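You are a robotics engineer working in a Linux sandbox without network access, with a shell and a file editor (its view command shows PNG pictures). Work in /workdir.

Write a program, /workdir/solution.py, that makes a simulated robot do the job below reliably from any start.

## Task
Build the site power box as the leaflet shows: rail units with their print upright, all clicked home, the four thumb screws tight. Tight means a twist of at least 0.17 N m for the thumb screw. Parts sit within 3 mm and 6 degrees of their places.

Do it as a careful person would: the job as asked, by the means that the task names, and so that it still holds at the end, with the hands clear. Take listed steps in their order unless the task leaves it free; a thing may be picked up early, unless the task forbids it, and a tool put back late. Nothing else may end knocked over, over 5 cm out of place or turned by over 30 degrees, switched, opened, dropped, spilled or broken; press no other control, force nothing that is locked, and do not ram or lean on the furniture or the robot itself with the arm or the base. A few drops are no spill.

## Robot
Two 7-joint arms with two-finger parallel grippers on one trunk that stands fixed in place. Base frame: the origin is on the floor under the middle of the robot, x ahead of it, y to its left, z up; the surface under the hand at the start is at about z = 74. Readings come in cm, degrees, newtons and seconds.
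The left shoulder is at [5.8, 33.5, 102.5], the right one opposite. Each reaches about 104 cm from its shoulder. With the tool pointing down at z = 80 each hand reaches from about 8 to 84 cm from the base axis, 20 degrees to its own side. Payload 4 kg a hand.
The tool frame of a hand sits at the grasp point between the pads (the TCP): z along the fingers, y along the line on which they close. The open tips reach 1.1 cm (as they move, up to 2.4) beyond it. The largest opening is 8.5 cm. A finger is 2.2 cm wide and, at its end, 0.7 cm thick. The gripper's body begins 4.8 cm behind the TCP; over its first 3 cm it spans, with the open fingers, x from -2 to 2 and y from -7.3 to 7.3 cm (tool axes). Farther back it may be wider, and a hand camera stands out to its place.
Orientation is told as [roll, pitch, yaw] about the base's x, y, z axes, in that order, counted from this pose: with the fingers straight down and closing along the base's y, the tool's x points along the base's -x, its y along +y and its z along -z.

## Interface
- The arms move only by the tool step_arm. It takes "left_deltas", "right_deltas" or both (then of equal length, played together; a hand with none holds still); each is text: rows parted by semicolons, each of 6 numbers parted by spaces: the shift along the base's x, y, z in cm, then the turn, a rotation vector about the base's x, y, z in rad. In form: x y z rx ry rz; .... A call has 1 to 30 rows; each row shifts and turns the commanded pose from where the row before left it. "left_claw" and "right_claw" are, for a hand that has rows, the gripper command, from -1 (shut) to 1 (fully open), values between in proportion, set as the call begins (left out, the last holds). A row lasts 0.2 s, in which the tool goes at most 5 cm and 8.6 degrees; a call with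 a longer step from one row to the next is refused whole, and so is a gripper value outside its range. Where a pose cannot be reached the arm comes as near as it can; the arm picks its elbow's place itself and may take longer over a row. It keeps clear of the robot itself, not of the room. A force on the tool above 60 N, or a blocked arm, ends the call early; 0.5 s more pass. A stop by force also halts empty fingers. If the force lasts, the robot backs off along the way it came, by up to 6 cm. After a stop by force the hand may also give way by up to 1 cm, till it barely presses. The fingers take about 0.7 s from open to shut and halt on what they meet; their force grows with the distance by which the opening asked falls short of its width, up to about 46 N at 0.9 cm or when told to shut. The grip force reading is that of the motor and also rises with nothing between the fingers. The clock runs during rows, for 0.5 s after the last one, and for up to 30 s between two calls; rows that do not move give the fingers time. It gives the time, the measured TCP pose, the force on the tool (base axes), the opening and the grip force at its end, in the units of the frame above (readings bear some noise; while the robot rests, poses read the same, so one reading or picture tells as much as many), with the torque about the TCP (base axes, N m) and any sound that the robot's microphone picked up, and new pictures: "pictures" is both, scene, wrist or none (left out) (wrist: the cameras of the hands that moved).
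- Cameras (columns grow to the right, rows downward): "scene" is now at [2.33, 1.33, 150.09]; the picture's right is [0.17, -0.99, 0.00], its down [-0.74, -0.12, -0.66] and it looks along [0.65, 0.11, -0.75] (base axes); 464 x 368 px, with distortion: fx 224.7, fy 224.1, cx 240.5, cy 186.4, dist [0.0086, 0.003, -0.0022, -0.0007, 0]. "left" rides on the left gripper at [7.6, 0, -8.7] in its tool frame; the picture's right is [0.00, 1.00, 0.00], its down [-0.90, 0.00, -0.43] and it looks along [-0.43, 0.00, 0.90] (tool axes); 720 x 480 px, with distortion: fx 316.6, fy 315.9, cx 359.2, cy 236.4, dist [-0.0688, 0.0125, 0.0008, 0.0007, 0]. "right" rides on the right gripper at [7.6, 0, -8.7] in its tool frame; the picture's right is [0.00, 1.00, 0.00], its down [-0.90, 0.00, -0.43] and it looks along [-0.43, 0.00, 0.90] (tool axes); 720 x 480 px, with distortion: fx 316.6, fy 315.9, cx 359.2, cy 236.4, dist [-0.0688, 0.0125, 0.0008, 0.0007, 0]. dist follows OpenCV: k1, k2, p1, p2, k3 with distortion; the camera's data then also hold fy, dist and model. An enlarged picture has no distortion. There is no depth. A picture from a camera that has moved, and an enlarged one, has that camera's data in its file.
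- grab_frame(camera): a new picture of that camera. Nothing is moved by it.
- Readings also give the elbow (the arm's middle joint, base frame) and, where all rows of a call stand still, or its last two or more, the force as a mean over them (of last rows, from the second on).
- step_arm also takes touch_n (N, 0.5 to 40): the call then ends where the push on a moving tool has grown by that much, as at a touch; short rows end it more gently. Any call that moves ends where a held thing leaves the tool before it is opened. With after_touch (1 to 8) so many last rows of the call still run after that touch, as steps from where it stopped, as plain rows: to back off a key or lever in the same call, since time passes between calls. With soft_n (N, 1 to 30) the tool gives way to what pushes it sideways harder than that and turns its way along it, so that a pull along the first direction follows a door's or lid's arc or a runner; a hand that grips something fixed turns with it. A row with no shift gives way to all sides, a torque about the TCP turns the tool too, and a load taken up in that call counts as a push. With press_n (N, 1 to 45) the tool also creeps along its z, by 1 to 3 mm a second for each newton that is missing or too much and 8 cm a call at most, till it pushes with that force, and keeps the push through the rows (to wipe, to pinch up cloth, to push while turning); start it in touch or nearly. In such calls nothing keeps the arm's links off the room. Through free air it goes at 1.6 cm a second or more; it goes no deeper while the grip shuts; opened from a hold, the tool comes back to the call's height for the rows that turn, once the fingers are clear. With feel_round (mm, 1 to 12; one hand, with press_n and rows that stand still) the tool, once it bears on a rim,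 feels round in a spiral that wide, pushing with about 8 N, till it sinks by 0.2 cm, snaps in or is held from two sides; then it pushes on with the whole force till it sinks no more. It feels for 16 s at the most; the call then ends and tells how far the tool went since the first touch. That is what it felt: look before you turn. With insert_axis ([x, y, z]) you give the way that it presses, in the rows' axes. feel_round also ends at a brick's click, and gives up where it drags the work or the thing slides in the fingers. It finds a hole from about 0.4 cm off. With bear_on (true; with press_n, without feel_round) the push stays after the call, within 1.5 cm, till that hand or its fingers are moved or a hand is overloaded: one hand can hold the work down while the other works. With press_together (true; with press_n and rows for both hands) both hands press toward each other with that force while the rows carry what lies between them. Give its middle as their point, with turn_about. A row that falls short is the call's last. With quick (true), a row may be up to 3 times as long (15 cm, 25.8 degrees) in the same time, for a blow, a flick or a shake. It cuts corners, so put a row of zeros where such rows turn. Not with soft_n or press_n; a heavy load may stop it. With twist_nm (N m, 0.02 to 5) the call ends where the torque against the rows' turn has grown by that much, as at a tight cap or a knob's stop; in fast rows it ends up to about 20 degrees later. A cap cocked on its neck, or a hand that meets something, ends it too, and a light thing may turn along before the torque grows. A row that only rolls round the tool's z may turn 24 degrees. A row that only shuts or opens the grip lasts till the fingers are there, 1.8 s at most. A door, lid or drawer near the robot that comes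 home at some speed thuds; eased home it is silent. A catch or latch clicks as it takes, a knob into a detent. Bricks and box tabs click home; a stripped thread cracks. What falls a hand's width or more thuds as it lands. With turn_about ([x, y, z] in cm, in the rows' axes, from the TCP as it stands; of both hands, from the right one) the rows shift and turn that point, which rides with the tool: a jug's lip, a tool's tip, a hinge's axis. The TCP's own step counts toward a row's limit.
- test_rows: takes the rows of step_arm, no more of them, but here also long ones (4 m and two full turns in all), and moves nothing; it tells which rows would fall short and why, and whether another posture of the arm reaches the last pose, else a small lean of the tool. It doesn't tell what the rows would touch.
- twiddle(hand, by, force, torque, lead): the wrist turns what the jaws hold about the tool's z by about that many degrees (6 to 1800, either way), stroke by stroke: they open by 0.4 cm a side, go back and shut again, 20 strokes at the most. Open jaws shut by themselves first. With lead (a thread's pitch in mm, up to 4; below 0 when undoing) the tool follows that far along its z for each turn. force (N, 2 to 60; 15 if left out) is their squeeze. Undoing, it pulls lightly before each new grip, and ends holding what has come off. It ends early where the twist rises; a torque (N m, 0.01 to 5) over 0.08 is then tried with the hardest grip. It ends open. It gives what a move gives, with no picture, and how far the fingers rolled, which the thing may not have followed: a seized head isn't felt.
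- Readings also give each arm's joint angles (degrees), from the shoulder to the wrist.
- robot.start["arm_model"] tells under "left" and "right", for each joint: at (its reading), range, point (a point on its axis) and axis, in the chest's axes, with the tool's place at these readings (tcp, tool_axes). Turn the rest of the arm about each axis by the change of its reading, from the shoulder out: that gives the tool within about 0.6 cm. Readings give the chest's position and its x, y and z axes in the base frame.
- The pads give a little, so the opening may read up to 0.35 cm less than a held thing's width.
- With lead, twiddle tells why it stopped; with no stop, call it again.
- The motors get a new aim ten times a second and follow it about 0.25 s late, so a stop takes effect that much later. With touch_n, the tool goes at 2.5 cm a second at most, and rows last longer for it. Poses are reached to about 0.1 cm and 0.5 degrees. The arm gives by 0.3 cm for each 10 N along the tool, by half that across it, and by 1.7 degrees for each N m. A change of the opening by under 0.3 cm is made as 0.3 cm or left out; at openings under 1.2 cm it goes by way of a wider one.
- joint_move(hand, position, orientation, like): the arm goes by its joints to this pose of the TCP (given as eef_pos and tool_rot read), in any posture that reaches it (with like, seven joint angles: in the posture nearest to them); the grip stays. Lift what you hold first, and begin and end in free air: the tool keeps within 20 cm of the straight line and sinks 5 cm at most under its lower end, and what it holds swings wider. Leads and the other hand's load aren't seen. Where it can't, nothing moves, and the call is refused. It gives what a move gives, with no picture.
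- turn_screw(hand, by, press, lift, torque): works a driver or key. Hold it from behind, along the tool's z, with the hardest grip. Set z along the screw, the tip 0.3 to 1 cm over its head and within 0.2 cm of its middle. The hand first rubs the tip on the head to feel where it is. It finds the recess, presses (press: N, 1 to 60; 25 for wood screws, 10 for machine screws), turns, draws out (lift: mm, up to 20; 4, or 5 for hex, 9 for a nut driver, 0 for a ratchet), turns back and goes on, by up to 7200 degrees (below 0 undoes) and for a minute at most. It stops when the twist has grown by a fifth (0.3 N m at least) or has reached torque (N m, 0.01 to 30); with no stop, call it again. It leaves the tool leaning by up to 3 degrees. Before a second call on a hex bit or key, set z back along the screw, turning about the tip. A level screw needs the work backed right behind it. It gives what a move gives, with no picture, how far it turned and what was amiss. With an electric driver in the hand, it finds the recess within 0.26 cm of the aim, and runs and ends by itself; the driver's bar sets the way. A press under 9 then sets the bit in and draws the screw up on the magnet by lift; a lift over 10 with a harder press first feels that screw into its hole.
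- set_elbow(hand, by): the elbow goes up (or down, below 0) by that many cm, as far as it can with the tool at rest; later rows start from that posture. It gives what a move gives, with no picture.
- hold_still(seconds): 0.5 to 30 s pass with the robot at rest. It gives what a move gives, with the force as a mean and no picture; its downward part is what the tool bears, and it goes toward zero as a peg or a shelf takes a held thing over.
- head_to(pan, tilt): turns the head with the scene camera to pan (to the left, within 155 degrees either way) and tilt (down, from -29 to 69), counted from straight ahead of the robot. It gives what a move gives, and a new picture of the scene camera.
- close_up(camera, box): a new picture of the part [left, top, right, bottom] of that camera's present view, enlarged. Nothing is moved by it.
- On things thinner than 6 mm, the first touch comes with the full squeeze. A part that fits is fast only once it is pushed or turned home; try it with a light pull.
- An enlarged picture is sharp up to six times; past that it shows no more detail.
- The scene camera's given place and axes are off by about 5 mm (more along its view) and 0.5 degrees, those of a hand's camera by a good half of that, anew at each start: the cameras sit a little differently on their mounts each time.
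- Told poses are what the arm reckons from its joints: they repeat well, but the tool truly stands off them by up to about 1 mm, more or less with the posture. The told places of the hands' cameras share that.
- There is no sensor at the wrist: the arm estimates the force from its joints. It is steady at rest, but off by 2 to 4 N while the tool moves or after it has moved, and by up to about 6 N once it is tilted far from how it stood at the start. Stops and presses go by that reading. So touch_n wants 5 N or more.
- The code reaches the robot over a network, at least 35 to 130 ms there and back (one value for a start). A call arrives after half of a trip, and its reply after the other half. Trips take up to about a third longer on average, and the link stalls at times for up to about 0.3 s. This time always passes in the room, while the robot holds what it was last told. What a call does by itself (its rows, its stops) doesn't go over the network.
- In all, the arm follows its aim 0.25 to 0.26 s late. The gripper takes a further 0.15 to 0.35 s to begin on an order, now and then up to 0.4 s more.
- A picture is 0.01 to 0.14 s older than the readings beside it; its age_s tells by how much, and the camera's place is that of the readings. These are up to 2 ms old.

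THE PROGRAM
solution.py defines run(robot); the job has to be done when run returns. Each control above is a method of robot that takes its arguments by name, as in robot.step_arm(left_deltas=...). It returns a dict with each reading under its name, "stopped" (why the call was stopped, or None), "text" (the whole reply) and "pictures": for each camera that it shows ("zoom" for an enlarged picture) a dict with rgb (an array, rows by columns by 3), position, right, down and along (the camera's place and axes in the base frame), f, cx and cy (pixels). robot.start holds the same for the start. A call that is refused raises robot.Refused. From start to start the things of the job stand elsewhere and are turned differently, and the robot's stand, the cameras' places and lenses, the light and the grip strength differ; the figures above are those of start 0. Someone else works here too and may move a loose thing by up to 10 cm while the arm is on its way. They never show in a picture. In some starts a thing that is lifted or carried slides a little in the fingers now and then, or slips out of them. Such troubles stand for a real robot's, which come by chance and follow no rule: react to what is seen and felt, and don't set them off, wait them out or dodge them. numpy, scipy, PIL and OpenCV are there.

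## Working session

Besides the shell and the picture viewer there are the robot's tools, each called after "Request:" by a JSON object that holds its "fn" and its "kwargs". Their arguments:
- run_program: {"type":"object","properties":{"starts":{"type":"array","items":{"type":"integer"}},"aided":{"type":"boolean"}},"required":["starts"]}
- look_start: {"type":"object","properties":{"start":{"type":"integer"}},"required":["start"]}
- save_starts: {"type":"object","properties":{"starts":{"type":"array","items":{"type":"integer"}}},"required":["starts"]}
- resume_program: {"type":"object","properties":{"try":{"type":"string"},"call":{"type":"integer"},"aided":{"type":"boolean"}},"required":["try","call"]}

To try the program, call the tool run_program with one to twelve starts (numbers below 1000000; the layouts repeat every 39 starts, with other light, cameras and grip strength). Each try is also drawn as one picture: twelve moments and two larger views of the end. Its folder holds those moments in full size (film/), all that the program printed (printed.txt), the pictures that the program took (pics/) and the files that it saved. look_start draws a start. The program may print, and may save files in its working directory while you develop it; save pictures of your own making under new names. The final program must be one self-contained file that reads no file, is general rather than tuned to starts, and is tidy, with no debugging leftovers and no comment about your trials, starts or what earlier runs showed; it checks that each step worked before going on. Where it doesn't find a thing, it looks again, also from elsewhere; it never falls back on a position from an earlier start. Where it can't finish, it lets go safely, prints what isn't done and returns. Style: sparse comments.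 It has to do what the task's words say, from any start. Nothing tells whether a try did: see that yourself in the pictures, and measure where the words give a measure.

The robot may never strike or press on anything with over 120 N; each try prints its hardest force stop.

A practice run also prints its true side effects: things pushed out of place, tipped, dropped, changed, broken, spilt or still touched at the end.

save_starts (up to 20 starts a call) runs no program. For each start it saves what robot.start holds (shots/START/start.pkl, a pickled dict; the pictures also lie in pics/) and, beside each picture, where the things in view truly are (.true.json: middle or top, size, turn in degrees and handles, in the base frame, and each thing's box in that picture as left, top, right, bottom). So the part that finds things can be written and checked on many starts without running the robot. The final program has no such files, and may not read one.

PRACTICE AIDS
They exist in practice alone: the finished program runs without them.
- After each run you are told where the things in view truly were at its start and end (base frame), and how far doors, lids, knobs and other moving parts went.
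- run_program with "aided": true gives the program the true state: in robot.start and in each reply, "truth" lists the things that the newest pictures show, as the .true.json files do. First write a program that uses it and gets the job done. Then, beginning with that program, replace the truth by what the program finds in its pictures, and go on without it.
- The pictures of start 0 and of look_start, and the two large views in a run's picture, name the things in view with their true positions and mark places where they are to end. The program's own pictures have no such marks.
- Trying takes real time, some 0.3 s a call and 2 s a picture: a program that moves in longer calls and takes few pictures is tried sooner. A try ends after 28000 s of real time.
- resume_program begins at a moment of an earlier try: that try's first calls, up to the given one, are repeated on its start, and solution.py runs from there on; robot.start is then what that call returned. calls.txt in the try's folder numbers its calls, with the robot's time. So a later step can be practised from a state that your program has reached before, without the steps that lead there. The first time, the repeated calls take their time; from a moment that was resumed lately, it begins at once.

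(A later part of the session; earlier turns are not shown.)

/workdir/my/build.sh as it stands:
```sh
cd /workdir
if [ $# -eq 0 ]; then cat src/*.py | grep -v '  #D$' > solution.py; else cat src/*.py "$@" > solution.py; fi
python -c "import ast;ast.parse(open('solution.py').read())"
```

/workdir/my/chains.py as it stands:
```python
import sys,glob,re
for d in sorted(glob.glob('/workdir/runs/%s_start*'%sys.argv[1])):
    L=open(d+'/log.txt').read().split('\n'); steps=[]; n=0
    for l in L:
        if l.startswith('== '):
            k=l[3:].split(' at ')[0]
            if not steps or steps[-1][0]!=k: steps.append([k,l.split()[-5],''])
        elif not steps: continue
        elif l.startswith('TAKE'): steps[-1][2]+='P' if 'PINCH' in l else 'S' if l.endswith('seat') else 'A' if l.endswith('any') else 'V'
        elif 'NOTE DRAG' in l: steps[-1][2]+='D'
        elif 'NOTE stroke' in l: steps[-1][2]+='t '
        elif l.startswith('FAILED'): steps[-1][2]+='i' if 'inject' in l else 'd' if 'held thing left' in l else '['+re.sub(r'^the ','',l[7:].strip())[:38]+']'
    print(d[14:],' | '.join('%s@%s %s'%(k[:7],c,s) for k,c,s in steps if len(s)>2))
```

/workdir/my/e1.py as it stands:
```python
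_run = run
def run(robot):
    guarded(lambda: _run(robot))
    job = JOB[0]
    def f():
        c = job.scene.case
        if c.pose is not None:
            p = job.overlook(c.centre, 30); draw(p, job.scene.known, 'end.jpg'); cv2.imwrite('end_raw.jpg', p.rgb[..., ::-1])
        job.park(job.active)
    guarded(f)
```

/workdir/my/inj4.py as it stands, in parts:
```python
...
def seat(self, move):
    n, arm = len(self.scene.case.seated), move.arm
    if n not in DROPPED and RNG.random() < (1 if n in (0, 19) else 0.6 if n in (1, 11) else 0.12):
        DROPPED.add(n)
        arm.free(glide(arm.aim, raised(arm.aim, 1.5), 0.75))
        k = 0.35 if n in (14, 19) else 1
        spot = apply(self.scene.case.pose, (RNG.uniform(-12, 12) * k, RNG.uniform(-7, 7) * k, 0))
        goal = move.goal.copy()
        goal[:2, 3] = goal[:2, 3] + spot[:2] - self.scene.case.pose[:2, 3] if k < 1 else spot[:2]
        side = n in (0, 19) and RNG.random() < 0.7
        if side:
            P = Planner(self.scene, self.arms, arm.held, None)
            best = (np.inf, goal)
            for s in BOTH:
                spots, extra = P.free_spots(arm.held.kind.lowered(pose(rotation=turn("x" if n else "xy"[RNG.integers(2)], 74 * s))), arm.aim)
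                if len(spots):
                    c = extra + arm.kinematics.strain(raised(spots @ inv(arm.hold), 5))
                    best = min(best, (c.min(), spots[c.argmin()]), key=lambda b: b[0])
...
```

```bash
cd /workdir && for s in 468 469 470 471 473; do echo $s; grep -A14 "INJECT \(windo\|cable\)" runs/046_start$s/log.txt | grep "INJECT\|hunt\|search" | cut -c1-150; done; grep -h "fingers did not close\|fingers met" -B7 runs/046_start469/log.txt | cut -c1-200 | head -40
```

```text
468
NOTE INJECT cable True [-21.  -4.   3.]
NOTE INJECT windo True [-24.  -5.  12.]
NOTE search@968 windo:0.76[64 40 75]
NOTE hunt@972 windo 0.75/0.36 [63.6 39.8 75.2] z[0. 0. 1.]  5s
469
NOTE INJECT cable True [-20.   4.   8.]
NOTE search@44 cable:0.90[60 32 76]
NOTE hunt@49 cable 0.83/1.06 [60.2 32.4 75.7] z[0. 0. 1.] e[-2.4  4.9 -6.2] 7s
NOTE INJECT windo True [-20.  -4.   4.]
470
NOTE INJECT cable True [-19.   5.   6.]
NOTE hunt@49 cable 0.94/1.59 [56.1 20.3 75.9] z[-0.7  0.7 -0. ]A e[-0.1  0.1  0.1] 4s
NOTE search@49 cover:0.84[65 38 76]
NOTE INJECT windo True [-20.  -6.   4.]
NOTE search@833 windo:0.60[52 15 75]
NOTE hunt@837 windo 0.85/0.54 [50.2 15.  75.2] z[0. 0. 1.]  7s
471
NOTE INJECT cable True [-14.  15.   4.]
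NOTE INJECT windo True [-22.  -7.   4.]
473
NOTE INJECT cable False [3. 5. 4.]
NOTE hunt@43 cable 0.92/0.73 [63.5  8.1 76.3] z[-1. -0. -0.]A e[-0.   0.1 -0. ] 5s
NOTE INJECT windo False [-3.  4. 11.]
NOTE hunt@1015 windo 0.93/0.54 [68.7 13.1 81.8] z[-0.  -0.3  0.9]A  10s
#83 196s step_ Ldeltas=2 Lclaw=-0.1 | [63.75 15.74 84.44] t29 F[ 0.  0. -1.] g3.84  
#84 198s step_ Ldeltas=1 touch_n=12 | [63.7  15.66 83.11] t30 F[-0. -1.  0.] g3.84  
#85 199s step_ Ldeltas=2 touch_n=12 | [64.17 15.82 80.7 ] t30 F[ 1. -2.  0.] g3.84  
#86 200s step_ Ldeltas=1 Lclaw=-1.0 | [64.02 15.7  80.72] t29 F[-2. -1.  1.] g1.79  
#87 202s step_ Ldeltas=1 Lclaw=-0.1 | [64.   15.69 80.71] t29 F[ 2. -1. -0.] g3.84  
#88 203s step_ Ldeltas=1 | [63.7  15.72 85.15] t29 F[-0. -1. -1.] g3.84  
NOTE lost@88 busba 0.98
FAILED the fingers did not close on the busbar 
--
#97 231s step_ Ldeltas=2 Lclaw=-0.1 | [63.92 15.87 84.29] t28 F[-0. -2.  0.] g3.89  
#98 232s step_ Ldeltas=1 touch_n=12 | [63.84 15.93 83.3 ] t28 F[ 1. -2.  1.] g3.89  
#99 234s step_ Ldeltas=2 touch_n=12 | [64.42 16.01 80.82] t28 F[-0. -3.  1.] g3.89  
#100 236s step_ Ldeltas=1 Lclaw=-1.0 | [64.45 15.89 81.01] t28 F[-1. -2. -0.] g0.00 STOP  1 : the held thing left the tool; the commanded pose is now the measured one 
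#101 237s step_ Ldeltas=1 Lclaw=-0.1 | [64.42 15.91 80.98] t28 F[-0. -2. -1.] g3.89  
#102 238s step_ Ldeltas=1 | [63.82 15.85 85.42] t28 F[ 0. -1. -2.] g3.89  
NOTE lost@102 busba 0.94
FAILED the fingers did not close on the busbar 
```

```bash
cd /workdir && bash my/build.sh && python /tmp/chk.py; grep -n "log(\|#D\|traceback\|merit =" solution.py | head -20; awk 'length>150' solution.py | wc -l; grep -n "#" solution.py | grep -v "# ----" | head -30; sed -i 's/(1 if n in (0, 19) else 0.6 if n in (1, 11) else 0.12)/(0.7 if n in (0, 1, 19) else 0.25)/; s/side = n in (0, 19) and RNG.random() < 0.7/side = n == 0 and RNG.random() < 0.5/' my/inj4.py; bash my/build.sh my/dbg.py my/inj4.py my/e1.py
```

```text
unused ['_']
undefined []
154
596:        hue = np.log(pixels[:, 1:] / pixels[:, :1])
810:                thing.pose, best, merit = trial.pose, score, found
966:                gains[m] = np.log((own + 0.1) / (usual + 0.1))
1040:    light = np.log(cv2.remap(np.asarray(shot["rgb"]), np.float32(pixels.reshape(len(xs), len(ys), 2)), None, cv2.INTER_LINEAR) + 5.0)
1192:                merit = self.refit(trial, views, others)
1205:                merit = self.refit(trial, [picture], others)
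1219:        merit = refit(thing, pictures, others, NUDGED, NUDGED)
1224:                thing.pose, merit = rival.pose, better
1229:                thing.pose, merit = rival.pose, better
3
115:# Each material in deep shade, in dim light and in full light, when the table has the colour TABLE_TINT.
506:# The leaflet's order, with each part's place in the case.
2307:            # The window's ends do not show in the hand, so it is also tried further along.
```

Request:
{"fn": "run_program", "kwargs": {"starts": [474,475,476,477,478,479], "aided": true}}

```text
start 474: the program ran to its end; ended at 2170 s after 990 calls; force stops 0; side effects: none; picture: runs/047_start474/film.png
truly, at the start (base frame, cm): power box case middle [64.4, -2.7, 76.7], turned -89.0 degrees; copper busbar middle [44.2, 4.1, 75.4], turned -113.0 degrees; cable gland middle [48.9, 20.2, 75.7], turned 165.0 degrees; power box cover middle [68.3, 33.2, 76.2], turned -104.0 degrees; main switch middle [60.7, -49.3, 75.8], turned -18.0 degrees; earth leakage trip middle [62.9, -31.6, 75.8], turned -178.0 degrees; surge arrester middle [71.2, -44.5, 74.9], turned -4.0 degrees; supply lamp middle [84.8, -42.4, 74.9], turned -67.0 degrees; circuit breaker middle [60.0, -21.4, 77.4], turned -84.0 degrees; circuit breaker middle [55.3, -25.2, 77.4], turned -90.0 degrees; circuit breaker middle [75.5, -25.9, 74.9], turned -163.0 degrees; neutral block middle [46.3, -44.5, 74.9], turned -60.0 degrees; earth block middle [56.9, -41.1, 74.9], turned -98.0 degrees; yellow site outlet middle [79.8, -15.8, 76.6], turned 180.0 degrees; blue site outlet middle [47.0, -13.7, 76.6], turned -36.0 degrees; blue site outlet middle [45.0, -27.0, 77.9], turned -76.0 degrees
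truly, at the end (base frame, cm): power box case middle [64.4, -2.6, 76.7], turned -89.0 degrees; copper busbar middle [63.7, -2.6, 76.0], turned 91.0 degrees; cable gland middle [64.2, 11.8, 77.7], turned 91.0 degrees; power box cover middle [64.5, -2.6, 81.0], turned -89.0 degrees; main switch middle [68.4, 7.2, 78.0], turned -89.0 degrees; earth leakage trip middle [68.5, 3.2, 78.0], turned -89.0 degrees; surge arrester middle [68.6, 0.1, 77.6], turned -89.0 degrees; supply lamp middle [68.6, -2.1, 77.6], turned -89.0 degrees; circuit breaker middle [68.7, -4.3, 78.0], turned -89.0 degrees; circuit breaker middle [68.7, -6.5, 78.0], turned -89.0 degrees; circuit breaker middle [68.8, -8.7, 78.0], turned -89.0 degrees; neutral block middle [68.8, -10.9, 77.6], turned -89.0 degrees; earth block middle [68.9, -13.1, 77.6], turned -89.0 degrees; yellow site outlet middle [58.9, 4.9, 78.5], turned -89.0 degrees; blue site outlet middle [59.2, -10.3, 78.5], turned -89.0 degrees; blue site outlet middle [59.1, -2.7, 78.5], turned -89.0 degrees
The power box is built.
calls 985 cpu 427 real 2563
calls 988 cpu 427 real 2568

start 475: the program ran to its end; ended at 2694 s after 1191 calls; force stops 0; side effects: none; picture: runs/047_start475/film.png
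truly, at the start (base frame, cm): power box case middle [56.7, -3.0, 76.7], turned -85.0 degrees; copper busbar middle [34.6, -5.6, 75.4], turned -89.0 degrees; cable gland middle [33.0, 13.9, 75.7], turned 178.0 degrees; power box cover middle [58.7, 31.0, 76.2], turned 3.0 degrees; main switch middle [65.3, -24.3, 75.8], turned 64.0 degrees; earth leakage trip middle [49.5, -37.1, 75.8], turned 64.0 degrees; surge arrester middle [66.3, -54.1, 74.9], turned -112.0 degrees; supply lamp middle [59.4, -33.8, 74.9], turned -162.0 degrees; circuit breaker middle [50.7, -26.2, 77.4], turned -84.0 degrees; circuit breaker middle [68.4, -33.5, 74.9], turned -88.0 degrees; circuit breaker middle [36.1, -41.2, 74.9], turned 160.0 degrees; neutral block middle [65.3, -43.0, 74.9], turned 95.0 degrees; earth block middle [41.0, -25.2, 74.9], turned -180.0 degrees; yellow site outlet middle [32.8, -22.9, 76.6], turned -103.0 degrees; blue site outlet middle [36.0, -52.9, 76.6], turned -92.0 degrees; blue site outlet middle [46.3, -56.8, 76.6], turned -73.0 degrees
truly, at the end (base frame, cm): power box case middle [57.9, -0.2, 76.7], turned -89.0 degrees; copper busbar middle [57.1, -0.2, 76.0], turned 91.0 degrees; cable gland middle [57.6, 14.1, 77.7], turned 91.0 degrees; power box cover middle [57.9, -0.2, 81.0], turned -89.0 degrees; main switch middle [61.9, 9.5, 78.0], turned -89.0 degrees; earth leakage trip middle [62.0, 5.5, 78.0], turned -89.0 degrees; surge arrester middle [62.0, 2.4, 77.6], turned -89.0 degrees; supply lamp middle [62.1, 0.2, 77.6], turned -89.0 degrees; circuit breaker middle [62.1, -2.0, 78.0], turned -89.0 degrees; circuit breaker middle [62.1, -4.2, 78.0], turned -89.0 degrees; circuit breaker middle [62.2, -6.4, 78.0], turned -89.0 degrees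; neutral block middle [62.2, -8.6, 77.6], turned -89.0 degrees; earth block middle [62.3, -10.8, 77.6], turned -89.0 degrees; yellow site outlet middle [52.3, 7.3, 78.5], turned -89.0 degrees; blue site outlet middle [52.6, -7.9, 78.5], turned -89.0 degrees; blue site outlet middle [52.5, -0.3, 78.5], turned -89.0 degrees
The power box is built.
calls 1188 cpu 638 real 3373
calls 1191 cpu 639 real 3378

start 476: the program ran to its end; ended at 2714 s after 1224 calls; force stops 0; side effects: none; picture: runs/047_start476/film.png
truly, at the start (base frame, cm): power box case middle [54.3, 15.2, 76.7], turned -90.0 degrees; copper busbar middle [37.3, 6.5, 75.4], turned 94.0 degrees; cable gland middle [35.9, 36.6, 75.7], turned 95.0 degrees; power box cover middle [68.9, 58.3, 76.2], turned 143.0 degrees; main switch middle [69.1, 22.6, 75.8], turned -142.0 degrees; earth leakage trip middle [74.8, -18.1, 75.8], turned 20.0 degrees; surge arrester middle [66.7, -6.4, 74.9], turned -36.0 degrees; supply lamp middle [57.0, -27.3, 74.9], turned -172.0 degrees; circuit breaker middle [42.4, -19.8, 74.9], turned 117.0 degrees; circuit breaker middle [42.0, -12.5, 74.9], turned 95.0 degrees; circuit breaker middle [54.4, -12.5, 74.9], turned 174.0 degrees; neutral block middle [74.5, -29.5, 74.9], turned -163.0 degrees; earth block middle [46.6, -27.7, 74.9], turned 82.0 degrees; yellow site outlet middle [44.7, -4.4, 76.6], turned -10.0 degrees; blue site outlet middle [46.6, -36.6, 76.6], turned 0.0 degrees; blue site outlet middle [36.5, -30.5, 76.6], turned -23.0 degrees
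truly, at the end (base frame, cm): power box case middle [54.5, 15.4, 76.7], turned -90.0 degrees; copper busbar middle [53.8, 15.4, 76.0], turned 90.0 degrees; cable gland middle [54.6, 29.7, 77.7], turned 90.0 degrees; power box cover middle [54.5, 15.4, 81.0], turned -90.0 degrees; main switch middle [58.7, 25.1, 78.0], turned -90.0 degrees; earth leakage trip middle [58.7, 21.1, 78.0], turned -91.0 degrees; surge arrester middle [58.7, 18.0, 77.6], turned -90.0 degrees; supply lamp middle [58.7, 15.8, 77.6], turned -90.0 degrees; circuit breaker middle [58.6, 9.2, 78.0], turned -90.0 degrees; circuit breaker middle [58.6, 13.6, 78.0], turned -91.0 degrees; circuit breaker middle [58.6, 11.4, 78.0], turned -90.0 degrees; neutral block middle [58.6, 7.0, 77.6], turned -90.0 degrees; earth block middle [58.6, 4.8, 77.6], turned -91.0 degrees; yellow site outlet middle [49.1, 23.0, 78.5], turned -90.0 degrees; blue site outlet middle [49.1, 15.4, 78.5], turned -90.0 degrees; blue site outlet middle [49.0, 7.8, 78.5], turned -91.0 degrees
The power box is built.
calls 1221 cpu 529 real 3202
calls 1224 cpu 529 real 3206

start 477: the program ran to its end; ended at 2428 s after 1051 calls; force stops 0; side effects: none; picture: runs/047_start477/film.png
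truly, at the start (base frame, cm): power box case middle [61.1, 9.8, 76.7], turned -89.0 degrees; copper busbar middle [47.9, 21.4, 75.4], turned 97.0 degrees; cable gland middle [41.0, 27.8, 75.7], turned -48.0 degrees; power box cover middle [63.2, 41.5, 76.2], turned -88.0 degrees; main switch middle [64.8, -10.8, 77.4], turned -79.0 degrees; earth leakage trip middle [61.1, -25.4, 75.8], turned 64.0 degrees; surge arrester middle [55.2, -42.4, 74.9], turned 65.0 degrees; supply lamp middle [80.1, -35.2, 74.9], turned -65.0 degrees; circuit breaker middle [48.6, -2.2, 77.4], turned -1.0 degrees; circuit breaker middle [65.9, -18.9, 74.9], turned 82.0 degrees; circuit breaker middle [53.5, -11.1, 74.9], turned 100.0 degrees; neutral block middle [84.6, -15.7, 74.9], turned -144.0 degrees; earth block middle [68.5, -42.9, 74.9], turned -138.0 degrees; yellow site outlet middle [50.6, -17.9, 76.6], turned -166.0 degrees; blue site outlet middle [41.1, -18.1, 76.6], turned 61.0 degrees; blue site outlet middle [40.2, -33.0, 76.6], turned -111.0 degrees
truly, at the end (base frame, cm): power box case middle [61.2, 9.9, 76.7], turned -89.0 degrees; copper busbar middle [60.4, 9.9, 76.0], turned 91.0 degrees; cable gland middle [61.0, 24.2, 77.7], turned 91.0 degrees; power box cover middle [61.2, 9.9, 81.0], turned -89.0 degrees; main switch middle [65.2, 19.7, 78.0], turned -89.0 degrees; earth leakage trip middle [65.3, 15.7, 78.0], turned -89.0 degrees; surge arrester middle [65.3, 12.6, 77.6], turned -89.0 degrees; supply lamp middle [65.4, 10.4, 77.6], turned -89.0 degrees; circuit breaker middle [65.4, 8.2, 78.0], turned -89.0 degrees; circuit breaker middle [65.5, 3.8, 78.0], turned -89.0 degrees; circuit breaker middle [65.4, 6.0, 78.0], turned -89.0 degrees;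 neutral block middle [65.5, 1.6, 77.6], turned -89.0 degrees; earth block middle [65.5, -0.6, 77.6], turned -89.0 degrees; yellow site outlet middle [55.6, 17.4, 78.5], turned -89.0 degrees; blue site outlet middle [55.9, 2.2, 78.5], turned -89.0 degrees; blue site outlet middle [55.8, 9.8, 78.5], turned -89.0 degrees
The power box is built.
calls 1048 cpu 487 real 2913
calls 1051 cpu 488 real 2918

start 478: the program ran to its end; ended at 2419 s after 1115 calls; force stops 0; side effects: none; picture: runs/047_start478/film.png
truly, at the start (base frame, cm): power box case middle [60.1, 1.6, 76.7], turned 91.0 degrees; copper busbar middle [33.7, 0.7, 75.4], turned 104.0 degrees; cable gland middle [35.3, 43.7, 75.7], turned 8.0 degrees; power box cover middle [58.2, 41.7, 76.2], turned 87.0 degrees; main switch middle [35.8, -29.5, 75.8], turned 176.0 degrees; earth leakage trip middle [36.1, -19.5, 75.8], turned 86.0 degrees; surge arrester middle [71.0, -49.8, 74.9], turned 167.0 degrees; supply lamp middle [65.0, -35.8, 74.9], turned -171.0 degrees; circuit breaker middle [53.2, -16.7, 77.4], turned -85.0 degrees; circuit breaker middle [61.8, -26.7, 77.4], turned -61.0 degrees; circuit breaker middle [49.3, -55.2, 74.9], turned -12.0 degrees; neutral block middle [54.7, -36.1, 74.9], turned 13.0 degrees; earth block middle [73.9, -18.5, 74.9], turned -75.0 degrees; yellow site outlet middle [45.8, -31.8, 76.6], turned -78.0 degrees; blue site outlet middle [38.8, -45.9, 76.6], turned -4.0 degrees; blue site outlet middle [35.7, -38.7, 77.9], turned -92.0 degrees
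truly, at the end (base frame, cm): power box case middle [60.1, 1.6, 76.7], turned 90.0 degrees; copper busbar middle [60.8, 1.6, 76.0], turned -90.0 degrees; cable gland middle [60.2, -12.7, 77.7], turned -90.0 degrees; power box cover middle [60.2, 1.6, 81.0], turned 90.0 degrees; main switch middle [56.0, -8.1, 78.0], turned 90.0 degrees; earth leakage trip middle [56.0, -4.1, 78.0], turned 90.0 degrees; surge arrester middle [55.9, -1.0, 77.6], turned 90.0 degrees; supply lamp middle [55.9, 1.2, 77.6], turned 90.0 degrees; circuit breaker middle [55.9, 5.6, 78.0], turned 90.0 degrees; circuit breaker middle [55.9, 3.4, 78.0], turned 90.0 degrees; circuit breaker middle [55.9, 7.8, 78.0], turned 90.0 degrees; neutral block middle [55.9, 10.0, 77.6], turned 90.0 degrees; earth block middle [55.9, 12.2, 77.6], turned 90.0 degrees; yellow site outlet middle [65.6, -6.0, 78.5], turned 90.0 degrees; blue site outlet middle [65.5, 9.2, 78.5], turned 91.0 degrees; blue site outlet middle [65.5, 1.6, 78.5], turned 90.0 degrees
The power box is built.
calls 1112 cpu 488 real 2924
calls 1115 cpu 489 real 2929

start 479: the program ran to its end; ended at 2093 s after 940 calls; force stops 0; side effects: none; picture: runs/047_start479/film.png
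truly, at the start (base frame, cm): power box case middle [60.0, -5.0, 76.7], turned -90.0 degrees; copper busbar middle [38.1, -8.2, 75.4], turned -79.0 degrees; cable gland middle [34.3, 23.2, 75.7], turned 146.0 degrees; power box cover middle [65.3, 33.1, 76.2], turned -88.0 degrees; main switch middle [53.7, -45.8, 75.8], turned -58.0 degrees; earth leakage trip middle [67.0, -33.0, 77.4], turned -90.0 degrees; surge arrester middle [79.1, -33.9, 74.9], turned 71.0 degrees; supply lamp middle [50.1, -56.9, 74.9], turned 4.0 degrees; circuit breaker middle [61.0, -53.8, 74.9], turned 107.0 degrees; circuit breaker middle [63.5, -24.9, 74.9], turned -120.0 degrees; circuit breaker middle [60.9, -37.7, 74.9], turned 80.0 degrees; neutral block middle [73.6, -47.4, 74.9], turned -112.0 degrees; earth block middle [39.6, -27.9, 74.9], turned 8.0 degrees; yellow site outlet middle [50.3, -25.6, 76.6], turned 0.0 degrees; blue site outlet middle [49.2, -34.5, 76.6], turned -175.0 degrees; blue site outlet middle [41.0, -46.8, 76.6], turned -42.0 degrees
truly, at the end (base frame, cm): power box case middle [60.0, -4.8, 76.7], turned -90.0 degrees; copper busbar middle [59.4, -4.8, 76.0], turned -90.0 degrees; cable gland middle [60.1, 9.5, 77.7], turned 90.0 degrees; power box cover middle [60.0, -4.8, 81.0], turned -90.0 degrees; main switch middle [64.2, 4.9, 78.0], turned -90.0 degrees; earth leakage trip middle [64.2, 0.9, 78.0], turned -90.0 degrees; surge arrester middle [64.2, -2.2, 77.6], turned -90.0 degrees; supply lamp middle [64.2, -4.4, 77.6], turned -90.0 degrees; circuit breaker middle [64.2, -11.0, 78.0], turned -90.0 degrees; circuit breaker middle [64.2, -6.6, 78.0], turned -90.0 degrees; circuit breaker middle [64.2, -8.8, 78.0], turned -90.0 degrees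; neutral block middle [64.2, -13.2, 77.6], turned -90.0 degrees; earth block middle [64.2, -15.4, 77.6], turned -90.0 degrees; yellow site outlet middle [54.6, 2.8, 78.5], turned -90.0 degrees; blue site outlet middle [54.6, -12.4, 78.5], turned -90.0 degrees; blue site outlet middle [54.6, -4.8, 78.5], turned -90.0 degrees
The power box is built.
calls 937 cpu 345 real 2455
calls 940 cpu 346 real 2460
```

```bash
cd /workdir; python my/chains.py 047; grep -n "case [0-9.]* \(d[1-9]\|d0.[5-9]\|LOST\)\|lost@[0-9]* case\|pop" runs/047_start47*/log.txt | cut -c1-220
```

```text
047_start474 cable g@26 S[fingers did not close on the cable gla]SiS | busbar@76 SiS | main sw@107 VVSiS | earth l@161 VSiVS | surge a@219 VVS | supply @256 VVS | circuit@296 SiASVSVS | yellow @446 VVS | blue ou@483 SVS | thumb s@534 SiSt St VSt P[left arm finds no way][left arm finds no way]St  | window@928 SiS[fingers did not close on the window]S
047_start475 cable g@29 SiPS | busbar@78 SiAS | circuit@236 SiAVSVSiVSVVS | neutral@400 VSiS | earth b@447 VVS | blue ou@510 VSiSVS | thumb s@590 VSiP[fingers did not close on the thumb scr]P[fingers did not close on the thumb scr]P[fingers did not close on the thumb scr]DDDPSt VSt VSiDSt VSt 
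047_start476 cable g@26 SiAS | busbar@124 SiPPAS | main sw@214 VVS | earth l@251 VVS | surge a@292 VVS | circuit@362 VVSiAVSVSiVSVS | neutral@536 VSiS | blue ou@638 VVSiSVS | thumb s@738 SiDPSt VSt VSiPSt VSt 
047_start477 cable g@26 SiAS | busbar@83 SiS | main sw@113 SiSdSdS | supply @239 VVS | circuit@278 SVVSiAVSVS | yellow @461 VSiPdAAVS | blue ou@575 VS[fingers did not close on the blue outl]SVS | thumb s@657 St VSt SdSt St 
047_start478 cable g@29 SiS | busbar@62 SiSdS | main sw@106 VVS | supply @194 VSiPVVS | circuit@275 SiSVSiPVSdSVSdVS | blue ou@540 SV[right arm was interrupted: None]VVS | thumb s@622 St SiDPAVSt St St  | window@1041 SiP[fingers did not close on the window]S
047_start479 busbar@41 SiPS | earth l@113 SiS | surge a@144 VVS | circuit@207 VSVSVS | earth b@307 VVS | blue ou@371 VVSiSVS | thumb s@465 DSt St V[right arm finds no way]St VSiAVSt  | window@904 SiS
runs/047_start474/log.txt:1018:  look v854 odd [] case 0.56 d0.58o e[0.  0.4 0. ]
runs/047_start475/log.txt:856:NOTE lost@711 case 0.06
runs/047_start478/log.txt:1303:#1107 2402s step_ Rdeltas=4 touch_n=10 | [56.    1.16 81.94] t1 F[1. 1. 2.] g5.40 STOP  4 : touch heard: pop
```

```bash
cd /workdir && sed -n 735,862p runs/047_start475/log.txt | cut -c1-200 | grep -v "^#.*Lclaw=1.0\|^#.*Rclaw=1.0"; echo ======; sed -n 1262,1316p runs/047_start478/log.txt | cut -c1-200
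```

```text
== thumb screw at call 603 cpu 337 real 1449
  look v605 odd [] case 0.92 d0.17o e[-0.1 -0.2  0. ]; thumb  0.84 d0.11o 
TAKE thumb screw left  cost 3.9 w2.2 tilt 30/60 [56.95 15.6  75.1 ] t90 h86  -> seat
#606 1303s step_ Ldeltas=5 Lclaw=-0.23 | [57.31 19.54 80.69] t30 F[ 1. -0. -1.] g3.31  
#607 1305s step_ Ldeltas=2 touch_n=12 | [57.25 19.57 76.91] t30 F[-0. -2.  1.] g3.31  
#608 1306s step_ Ldeltas=1 Lclaw=-1.0 | [57.22 19.56 76.94] t30 F[-0. -1. -1.] g2.17  
#609 1307s step_ Ldeltas=2 | [57.23 19.62 78.47] t30 F[-1. -0. -2.] g2.17  
#610 1313s step_ Ldeltas=28 | [54.41  0.82 89.18] t60 F[ 0.  0. -2.] g2.17  
NOTE INJECT thumb False [-3. -3. 11.]
#611 1314s step_ Ldeltas=4 Lclaw=-0.21 | [52.72  0.64 89.13] t60 F[-1.  0. -1.] g3.31  
#612 1316s step_ Ldeltas=2 | [52.71  0.65 95.19] t60 F[-2.  0. -3.] g3.31  
#613 1317s step_ Ldeltas=1 Lclaw=-1.0 | [52.72  0.62 95.19] t60 F[-2.  1. -2.] g0.00  
FAILED injected drop 613 
NOTE lost@613 thumb 0.84
#614 1318s step_ Ldeltas=2 | [ 52.69   0.65 102.25] t60 F[-1.  0. -3.] g0.00  
== thumb screw at call 614 cpu 340 real 1467
NOTE hunt@621 thumb 0.46/0.36 [52.9  0.3 80.7] z[-0.9 -0.1  0.3]A  9s
  look v623 odd [] case 0.87 d0.08o e[ 0. -0.  0.]; screw  0.69 d0.25o ; thumb  0.80 d0.07o ; thumb  0.77 d0.11o 
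TAKE thumb screw right PINCH cost 12.5 w1.5 tilt 47/-1 [52.02 -1.29 80.16] t70 h52 astray -> any
#624 1362s step_ Rdeltas=7 Rclaw=-0.39 | [51.63  1.64 87.73] t47 F[-1.  1.  1.] g2.58  
#625 1364s step_ Rdeltas=2 touch_n=12 | [51.66  1.61 83.92] t47 F[-2.  2.  2.] g2.58  
#626 1365s step_ Rdeltas=1 Rclaw=-1.0 | [51.57  1.75 84.08] t47 F[-4.  3.  5.] g0.00  
#627 1366s step_ Rdeltas=1 Rclaw=-0.39 | [51.56  1.71 84.07] t47 F[-2.  1.  0.] g2.58  
#628 1367s step_ Rdeltas=1 | [51.66  1.61 85.94] t47 F[-1. -1.  2.] g2.58  
NOTE lost@628 thumb 0.77
FAILED the fingers did not close on the thumb screw 
== thumb screw at call 628 cpu 370 real 1537
NOTE hunt@636 thumb 0.60/0.74 [53.   0.3 80.9] z[-1.  -0.1  0.2]A  7s
  look v638 odd [] case 0.84 d0.05o e[0. 0. 0.]; screw  0.96 d0.09o ; thumb  0.92 d0.05o ; thumb  0.76 d0.04o 
TAKE thumb screw right PINCH cost 9.9 w1.5 tilt 15/-1 [52.07 -1.25 80.46] t77 h32 astray -> any
#639 1422s step_ Rdeltas=5 Rclaw=-0.39 | [53.46  1.27 87.83] t15 F[ 0. -2.  1.] g2.55  
#640 1424s step_ Rdeltas=2 touch_n=12 | [53.39  1.31 84.37] t15 F[-2. -1.  3.] g2.55  
#641 1425s step_ Rdeltas=1 Rclaw=-1.0 | [53.35  1.39 84.56] t15 F[-0. -1.  3.] g0.00  
#642 1427s step_ Rdeltas=1 Rclaw=-0.39 | [53.32  1.4  84.55] t15 F[-2. -1. -1.] g2.58  
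#643 1428s step_ Rdeltas=1 | [53.35  1.35 86.26] t15 F[-2. -1.  1.] g2.58  
NOTE lost@643 thumb 0.76
FAILED the fingers did not close on the thumb screw 
== thumb screw at call 643 cpu 402 real 1609
NOTE hunt@651 thumb 0.62/0.83 [52.9  0.5 81. ] z[-1.  -0.1  0. ]A  7s
  look v654 odd [] case 0.85 d0.03o e[ 0. -0.  0.]; screw  0.92 d0.03o ; thumb  0.73 d0.04o 
TAKE thumb screw left PINCH cost 13.0 w1.8 tilt 33/-1 [52.01 -1.19 80.94] t89 h-2 astray -> any
#655 1478s step_ Ldeltas=2 Lclaw=-0.33 | [53.16  2.91 88.08] t33 F[ 0. -2. -0.] g2.85  
#656 1479s step_ Ldeltas=1 touch_n=12 | [53.2   2.82 86.49] t33 F[-1. -2.  0.] g2.85  
#657 1481s step_ Ldeltas=2 touch_n=12 | [52.89  2.33 84.06] t33 F[ 2. -0. -0.] g2.85  
#658 1482s step_ Ldeltas=1 Lclaw=-1.0 | [52.72  2.55 84.14] t33 F[-3.  3.  3.] g0.00  
#659 1484s step_ Ldeltas=1 Lclaw=-0.33 | [52.71  2.56 84.15] t33 F[ 0. -2. -0.] g2.89  
#660 1484s step_ Ldeltas=1 | [53.12  2.88 88.52] t33 F[ 2. -2. -1.] g2.89  
NOTE lost@660 thumb 0.73
FAILED the fingers did not close on the thumb screw 
== thumb screw at call 660 cpu 430 real 1670
NOTE hunt@667 thumb 0.57/0.75 [53.6  0.1 81. ] z[-1.  -0.1  0. ]A  8s
  look v670 odd [] case 0.86 d0.16o e[ 0.  -0.2  0. ]; screw  0.91 d0.11o ; thumb  0.76 d0.06o ; thumb  0.78 d0.13o 
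NOTE DRAG thumb screw left t0 [53.45 -1.95 80.94] t90 h-2 -> [47.46 -2.39 80.94] t90 h-2
#671 1534s step_ Ldeltas=2 Lclaw=-1.0 | [53.    1.11 87.61] t0 F[-0.  0. -0.] g0.23  
#672 1536s step_ Ldeltas=2 touch_n=7 | [53.    1.07 84.36] t0 F[0. 1. 4.] g0.00 STOP  2 : touch 
#673 1538s step_ Ldeltas=1 touch_n=7 | [52.99  1.07 84.36] t0 F[0. 0. 3.] g0.00 STOP  1 : touch 
#674 1540s step_ Ldeltas=11 | [47.04  0.69 84.13] t0 F[ 1. -0. -0.] g0.00  
#675 1542s step_ Ldeltas=5 | [47.02  0.64 86.62] t0 F[ 0.  0. -1.] g0.00  
NOTE lost@675 thumb 0.78
== thumb screw at call 675 cpu 458 real 1746
NOTE hunt@682 thumb 0.59/0.80 [52.9  0.3 80.7] z[-0.9 -0.1  0.3]A  8s
  look v685 odd [] case 0.87 d0.25o e[-0.1 -0.2  0. ]; screw  0.98 d0.13o ; thumb  0.84 d0.21o ; thumb  0.73 d0.39o 
NOTE DRAG thumb screw left t0 [52.88 -1.81 80.91] t86 h48 -> [55.46  3.61 80.91] t86 h48
#686 1592s step_ Ldeltas=3 Lclaw=-1.0 | [52.74  1.81 87.61] t0 F[0. 0. 1.] g0.00  
#687 1594s step_ Ldeltas=2 touch_n=7 | [52.73  1.79 84.81] t0 F[-1.  1.  2.] g0.00 STOP  2 : touch 
#688 1595s step_ Ldeltas=1 touch_n=7 | [52.72  1.8  84.82] t0 F[-1.  1.  1.] g0.00 STOP  1 : touch 
#689 1598s step_ Ldeltas=12 | [55.32  7.16 84.56] t0 F[-0. -1.  1.] g0.00  
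#690 1600s step_ Ldeltas=5 | [55.27  7.2  87.12] t0 F[-0. -0. -1.] g0.00  
NOTE lost@690 thumb 0.73
== thumb screw at call 690 cpu 488 real 1814
NOTE hunt@697 thumb 0.60/0.74 [52.9  0.1 81. ] z[-1.  -0.2  0.1]A  8s
  look v700 odd [] case 0.87 d0.05o e[-0.  -0.1  0. ]; screw  0.98 d0.04o ; thumb  0.85 d0.06o ; thumb  0.77 d0.07o 
NOTE DRAG thumb screw left t0 [52.88 -1.76 80.98] t88 h11 -> [55.46  3.65 80.98] t88 h11
#701 1653s step_ Ldeltas=3 Lclaw=-1.0 | [52.68  1.55 87.7 ] t0 F[-0. -2. -0.] g0.00  
#702 1655s step_ Ldeltas=2 touch_n=7 | [52.79  1.47 84.43] t0 F[ 2. -1.  2.] g0.00 STOP  2 : touch 
#703 1656s step_ Ldeltas=1 touch_n=7 | [52.8   1.38 84.39] t0 F[ 2. -1.  6.] g0.00  
#704 1659s step_ Ldeltas=12 | [54.71  5.22 84.46] t1 F[ -7. -19.   9.] g0.00  
#705 1661s step_ Ldeltas=5 | [55.28  6.86 86.3 ] t0 F[-0.  0. -0.] g0.00  
NOTE lost@705 thumb 0.77
== thumb screw at call 705 cpu 519 real 1892
NOTE hunt@711 thumb 0.65/1.12 [63.3 -0.9 80.4] z[-0.9 -0.2 -0.3]A  10s
NOTE lost@711 case 0.06
NOTE lost@711 thumb 0.57
NOTE hunt@717 thumb 0.56/0.86 [54.7  3.6 80.9] z[-1.   0.1 -0. ]A  7s
======
#1070 2326s step_ Rdeltas=6 | [41.98 -5.06 87.97] t0 F[0. 1. 0.] g8.50  
#1071 2328s step_ Rdeltas=6 Rclaw=1.0 | [ 51.04 -10.86 103.67] t25 F[0. 1. 1.] g8.50  
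#1073 2331s step_ Rdeltas=10 Rclaw=1.0 | [ 35.92 -47.99 104.97] t0 F[1. 0. 1.] g8.50  
#1074 2334s step_ Ldeltas=13 Lclaw=1.0 | [54.43 18.49 91.63] t45 F[-1.  0. -1.] g8.50  
#1076 2338s step_ Ldeltas=13 Lclaw=1.0 | [ 35.96  48.06 104.92] t0 F[-0.  0.  1.] g8.50  
#1077 2342s step_ Rdeltas=13 Rclaw=1.0 | [ 54.57 -17.02  91.61] t45 F[ 2. -1.  2.] g8.50  
NOTE hunt@1078 windo 0.92/0.35 [56.   1.1 81.2] z[-0. -0.  1.]A  9s
#1079 2356s step_ Rdeltas=7 Rclaw=1.0 | [55.91  1.3  90.3 ] t2 F[ 0. -0.  0.] g8.50  
  look v1080 odd [] case 0.90 d0.09o e[ 0.  -0.1  0. ]; screw  0.92 d0.14o ; window 0.92 d0.19o 
TAKE window right  cost 2.4 w5.4 tilt 2/0 [55.98  1.21 80.01] t2 h90 astray -> seat
#1081 2359s step_ Rdeltas=2 Rclaw=0.4 | [56.01  1.19 87.23] t1 F[ 1. -0.  2.] g6.01  
#1082 2361s step_ Rdeltas=3 touch_n=12 | [56.02  1.26 82.17] t2 F[-1. -0.  1.] g6.01  
#1083 2363s step_ Rdeltas=1 Rclaw=-1.0 | [56.01  1.25 82.16] t1 F[-0. -1.  1.] g5.40  
#1084 2365s step_ Rdeltas=5 touch_n=40 | [56.05  1.34 81.97] t1 F[-1.  0.  1.] g5.40 STOP  4 : touch 
#1085 2367s step_ Rdeltas=7 | [56.06  1.27 81.98] t1 F[-1. -0.  0.] g5.40  
#1086 2368s step_ Rdeltas=4 touch_n=7 | [56.09  1.27 83.11] t1 F[ 0. -0.  0.] g5.40  
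#1087 2369s step_ Rdeltas=2 | [56.05  1.26 84.55] t1 F[2. 0. 0.] g5.40  
#1088 2370s step_ Rdeltas=4 | [55.92  1.56 87.76] t0 F[3. 2. 0.] g5.40  
  look v1089 odd [] case 0.90 d0.01o e[ 0.  -0.1  0. ]; screw  0.90 d0.01o 
  hold 0.92 [-0.   -0.03 -0.22] [-0.   0.1 -0.1] 
#1090 2373s step_ Rdeltas=1 | [56.03  1.44 87.7 ] t0 F[3. 2. 1.] g5.40  
#1091 2376s step_ Rdeltas=4 touch_n=10 | [55.94  1.52 81.86] t0 F[1. 1. 2.] g5.40 STOP  4 : touch 
  proud 0.14
#1092 2378s step_ Rdeltas=5 touch_n=40 | [56.01  1.54 81.87] t0 F[-1.  0.  3.] g5.40 STOP  4 : touch 
#1093 2380s step_ Rdeltas=7 | [56.01  1.52 81.87] t0 F[0. 2. 4.] g5.40  
#1094 2381s step_ Rdeltas=4 touch_n=7 | [55.97  1.47 82.79] t0 F[ 0.  0. -1.] g5.40  
#1095 2382s step_ Rdeltas=2 | [56.03  1.5  84.35] t0 F[ 1. -0. -2.] g5.40  
#1096 2384s step_ Rdeltas=4 | [55.99  1.78 87.56] t0 F[1. 0. 1.] g5.40  
  look v1097 odd [] case 0.91 d0.05o e[ 0.1 -0.1  0. ]; screw  0.90 d0.05o 
  hold 0.91 [0.   0.08 0.23] [ 0.1 -0.2  0.1] 
#1098 2386s step_ Rdeltas=1 | [55.89  1.76 87.55] t0 F[1. 1. 1.] g5.40  
#1099 2389s step_ Rdeltas=4 touch_n=10 | [55.98  1.86 81.93] t1 F[-0. -2.  2.] g5.40 STOP  4 : touch 
  proud -0.02
#1100 2391s step_ Rdeltas=5 touch_n=40 | [55.94  1.85 81.88] t0 F[ 1. -1.  3.] g5.40 STOP  4 : touch 
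#1101 2393s step_ Rdeltas=7 | [55.94  1.62 81.86] t0 F[ 0. -3.  3.] g5.40  
#1102 2394s step_ Rdeltas=4 touch_n=7 | [55.89  1.79 82.83] t0 F[ 1. -1.  1.] g5.40  
#1103 2395s step_ Rdeltas=2 | [55.91  1.81 84.36] t0 F[ 0. -1.  0.] g5.40  
#1104 2397s step_ Rdeltas=4 | [55.85  1.25 87.63] t0 F[ 1. -1. -0.] g5.40  
  look v1105 odd [] case 0.90 d0.04o e[ 0.  -0.1  0. ]; screw  0.90 d0.03o 
  hold 0.89 [-0.   -0.06 -0.19] [-0.   0.7  0. ] 
#1106 2399s step_ Rdeltas=1 | [55.99  1.11 87.56] t1 F[ 0. -1. -1.] g5.40  
#1107 2402s step_ Rdeltas=4 touch_n=10 | [56.    1.16 81.94] t1 F[1. 1. 2.] g5.40 STOP  4 : touch heard: pop
  proud 0.19
#1108 2404s step_ Rdeltas=5 touch_n=40 | [56.02  1.21 81.9 ] t1 F[ 2. -1.  2.] g5.40 STOP  4 : touch heard: snap
#1109 2406s step_ Rdeltas=1 Rclaw=0.4 | [55.92  1.11 81.75] t1 F[ 2. -2.  2.] g6.01  
#1110 2406s step_ Rdeltas=2 | [55.96  1.14 84.41] t1 F[ 0. -1.  1.] g6.01  
#1111 2408s step_ Ldeltas=2 Lclaw=1.0 | [ 36.08  47.95 105.07] t0 F[ 0. -0.  1.] g8.50  
#1112 2411s step_ Rdeltas=15 Rclaw=1.0 | [ 36.06 -48.15 104.97] t0 F[2. 0. 2.] g8.53  
#1113 2415s step_ Rdeltas=14 Rclaw=1.0 | [57.93  1.46 97.54] t0 F[1. 1. 0.] g8.53  
#1115 2418s step_ Rdeltas=14 Rclaw=1.0 | [ 35.95 -48.01 105.01] t0 F[1. 0. 2.] g8.53  
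```

```bash
cd /workdir && sed -n 940,1030p runs/047_start474/log.txt | cut -c1-200 | grep -v "Ldeltas=1 Lclaw\|Rdeltas=1 Rclaw"; grep -n "finds no way" -B12 runs/047_start479/log.txt | cut -c1-200
```

```text
#784 1704s step_ Rdeltas=8 | [ 56.81 -16.24  83.48] t0 F[ 4.  0. -0.] g3.20  
#786 1708s step_ Rdeltas=8 | [ 56.71 -16.02  83.39] t0 F[1. 2. 1.] g2.16  
#788 1712s step_ Rdeltas=8 | [ 56.74 -16.23  83.37] t0 F[ 1. -1.  1.] g3.23  
#790 1716s step_ Rdeltas=8 | [ 56.74 -16.    83.32] t0 F[2. 2. 0.] g2.16  
#792 1720s step_ Rdeltas=8 | [ 56.73 -16.25  83.45] t0 F[1. 1. 0.] g3.23  
#794 1724s step_ Rdeltas=8 | [ 56.7  -16.02  83.34] t0 F[3. 3. 1.] g2.16  
#796 1728s step_ Rdeltas=8 | [ 56.76 -16.26  83.39] t0 F[ 3. -0. -0.] g3.23  
#798 1732s step_ Rdeltas=8 | [ 56.7  -15.97  83.33] t0 F[0. 2. 0.] g2.16  
#800 1736s step_ Rdeltas=8 | [ 56.81 -16.23  83.48] t0 F[ 3.  1. -0.] g3.23  
#802 1740s step_ Rdeltas=8 | [ 56.71 -16.02  83.42] t0 F[-0.  0.  0.] g2.16  
#804 1744s step_ Rdeltas=8 | [ 56.74 -16.26  83.45] t0 F[1. 1. 1.] g3.23  
#806 1748s step_ Rdeltas=8 | [ 56.69 -16.01  83.39] t1 F[2. 3. 2.] g2.16  
#808 1752s step_ Rdeltas=8 | [ 56.7  -16.15  83.33] t0 F[ 3. -1.  0.] g3.23  
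#810 1756s step_ Rdeltas=8 | [ 56.66 -15.92  83.46] t0 F[-1.  1. -0.] g2.16  
#812 1760s step_ Rdeltas=8 | [ 56.72 -16.19  83.49] t0 F[1. 1. 1.] g3.23  
#814 1762s step_ Rdeltas=8 twist_nm=0.22 | [ 56.71 -16.19  83.37] t0 F[ 3. -0.  1.] g2.21 STOP  2 : the torque grew by the amount asked; the commanded pose is now the measured one 
#815 1766s step_ Rdeltas=10 | [ 56.7  -15.98  83.48] t0 F[-0.  1.  3.] g2.16  
#817 1770s step_ Rdeltas=8 | [ 56.68 -16.06  83.3 ] t0 F[ 2. -1.  2.] g3.23  
#819 1774s step_ Rdeltas=8 twist_nm=0.22 | [ 56.69 -16.1   83.29] t0 F[ 4. -1.  1.] g2.16 STOP  8 : the torque grew by the amount asked; the commanded pose is now the measured one 
#821 1776s step_ Rdeltas=1 | [ 56.71 -16.12  86.3 ] t0 F[ 1. -0. -1.] g3.23  
== thumb screw at call 821 cpu 350 real 2042
#822 1789s step_ Rdeltas=12 Rclaw=1.0 | [ 36.01 -47.95 104.86] t0 F[0. 1. 0.] g8.51  
#823 1793s step_ Ldeltas=14 Lclaw=1.0 | [76.66  7.27 85.09] t15 F[ 1. -1. -1.] g8.48  
  look v824 odd [] thumb  0.84 d0.21o 
TAKE thumb screw left PINCH cost 5.3 w1.5 tilt 15/-1 [79.02  7.59 75.1 ] t90 h-175  -> any
#825 1805s step_ Ldeltas=2 Lclaw=-0.39 | [77.45  7.48 80.79] t15 F[1. 0. 1.] g2.59  
#826 1807s step_ Ldeltas=2 touch_n=12 | [77.4   7.4  77.25] t15 F[-0. -0. -0.] g2.59  
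#828 1810s step_ Ldeltas=9 | [77.46  7.4  86.06] t15 F[-1.  1. -0.] g1.41  
  look v829 odd [] 
  hold 0.94 [ 0.15  0.1  -0.15] [-0.2 -0.1  0.3] 
#830 1813s step_ Ldeltas=2 | [77.47  7.38 87.59] t15 F[-2.  0. -0.] g1.41  
#831 1814s step_ Ldeltas=5 | [77.99 18.95 79.09] t15 F[-2.  0. -2.] g1.41  
  look v832 odd [] 
  hold 0.88 [ 0.07  0.02 -0.05] [-0.1  0.1  0.4] 
#833 1815s step_ Ldeltas=1 | [78.   18.91 79.14] t15 F[-2.  0. -2.] g1.41  
#834 1817s step_ Ldeltas=2 touch_n=10 | [78.09 18.93 77.22] t15 F[-2.  1.  6.] g1.36  
#836 1819s step_ Ldeltas=2 | [78.03 18.94 79.34] t15 F[-0.  2. -1.] g2.56  
== thumb screw at call 836 cpu 370 real 2091
FAILED the left arm finds no way 
== thumb screw at call 836 cpu 373 real 2094
FAILED the left arm finds no way 
#837 1828s step_ Ldeltas=11 Lclaw=1.0 | [ 51.2   -2.8  103.69] t26 F[-1.  1.  1.] g8.48  
#839 1833s step_ Ldeltas=7 Lclaw=1.0 | [ 64.53  18.77 103.63] t25 F[0. 1. 0.] g8.48  
== thumb screw at call 840 cpu 380 real 2109
#841 1836s step_ Ldeltas=6 Lclaw=1.0 | [74.1  18.9  84.74] t30 F[0. 1. 1.] g8.48  
  look v842 odd [] thumb  0.96 d0.05o 
#843 1840s step_ Ldeltas=13 Lclaw=1.0 | [ 36.02  48.02 105.03] t1 F[2. 1. 1.] g8.48  
#844 1844s step_ Rdeltas=19 Rclaw=1.0 | [72.27 19.09 82.78] t60 F[ 4. -2.  1.] g8.51  
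  look v845 odd [] thumb  0.82 d0.14o 
#846 1849s step_ Rdeltas=19 Rclaw=1.0 | [ 36.02 -48.03 105.08] t0 F[2. 2. 1.] g8.51  
#847 1852s step_ Ldeltas=13 Lclaw=1.0 | [74.16 18.84 84.73] t30 F[-2.  0. -0.] g8.48  
  look v848 odd [] thumb  0.93 d0.19o 
TAKE thumb screw left  cost 12.0 w2.2 tilt 30/60 [79.64 18.86 75.1 ] t90 h178  -> seat
#849 1854s step_ Ldeltas=2 Lclaw=-0.23 | [75.76 19.02 81.77] t30 F[-2.  2. -1.] g3.28  
#850 1856s step_ Ldeltas=3 touch_n=12 | [75.66 19.01 77.18] t30 F[1. 2. 1.] g3.28  
#852 1859s step_ Ldeltas=2 | [75.68 18.98 78.64] t30 F[-2.  2.  0.] g2.16  
#853 1863s step_ Ldeltas=19 | [72.16 12.87 86.55] t60 F[-2. -0.  1.] g2.16  
  look v854 odd [] case 0.56 d0.58o e[0.  0.4 0. ]
  hold 0.67 [ 0.06 -0.02 -0.09] [ 0.1 -0.1 -0.2] 
#855 1868s step_ Ldeltas=1 | [72.08 13.36 86.49] t60 F[-1.  0.  0.] g2.16  
#856 1868s step_ Ldeltas=1 | [70.94 13.2  86.61] t60 F[-0. -1.  3.] g2.16  
#857 1870s step_ Ldeltas=1 touch_n=10 | [70.95 13.26 84.61] t60 F[-1. -0. -0.] g2.16  
#858 1873s step_ Ldeltas=13 touch_n=10 | [70.97 13.26 83.59] t60 F[-1.  1.  1.] g2.16 STOP  13 : touch 
#859 1875s step_ Ldeltas=6 touch_n=10 | [70.96 13.26 83.61] t60 F[-3. -0.  2.] g2.16 STOP  6 : touch 
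  gauge -0.17
#860 1876s step_ Ldeltas=2 | [72.01 13.29 84.14] t60 F[-3. -1.  1.] g2.16  
#861 1879s step_ Ldeltas=14 touch_n=10 | [72.1  13.1  82.78] t60 F[-1. -3.  3.] g2.16 STOP  14 : touch 
  proud -0.03
#863 1882s step_ Ldeltas=2 | [71.99 13.29 85.26] t60 F[-2. -0.  1.] g3.33  
796-#666 1468s step_ Ldeltas=4 touch_n=12 | [48.64 -5.27 76.48] t15 F[ 1. -2.  1.] g5.11  
797-#667 1470s step_ Ldeltas=1 Lclaw=-1.0 | [48.63 -5.26 76.52] t15 F[ 0. -2.  2.] g3.89  
798-#668 1471s step_ Ldeltas=2 | [48.63 -5.22 77.99] t15 F[ 1. -2. -0.] g3.89  
799-#669 1474s step_ Ldeltas=12 | [58.55 17.96 78.52] t15 F[ 2. -2.  2.] g3.89  
800-  look v670 odd [] 
801-  hold 0.87 [ 0.13  0.02 -0.17] [ 0.1  0.  -0.3] 
802-#671 1476s step_ Ldeltas=1 | [58.57 17.91 78.55] t15 F[ 1. -2.  1.] g3.89  
803-#672 1477s step_ Ldeltas=2 touch_n=10 | [58.63 17.96 76.51] t15 F[ 0. -1.  5.] g3.89  
804-#673 1479s step_ Ldeltas=1 Lclaw=0.2 | [58.61 17.96 76.51] t15 F[-0. -1.  2.] g5.11  
805-#674 1480s step_ Ldeltas=2 | [58.6  17.91 78.83] t15 F[ 1. -2.  0.] g5.11  
806-== thumb screw at call 674 cpu 278 real 1712
807-#675 1484s step_ Ldeltas=13 Lclaw=1.0 | [ 36.02  47.96 105.08] t0 F[ 1. -1.  0.] g8.52  
808:FAILED the right arm finds no way 
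```

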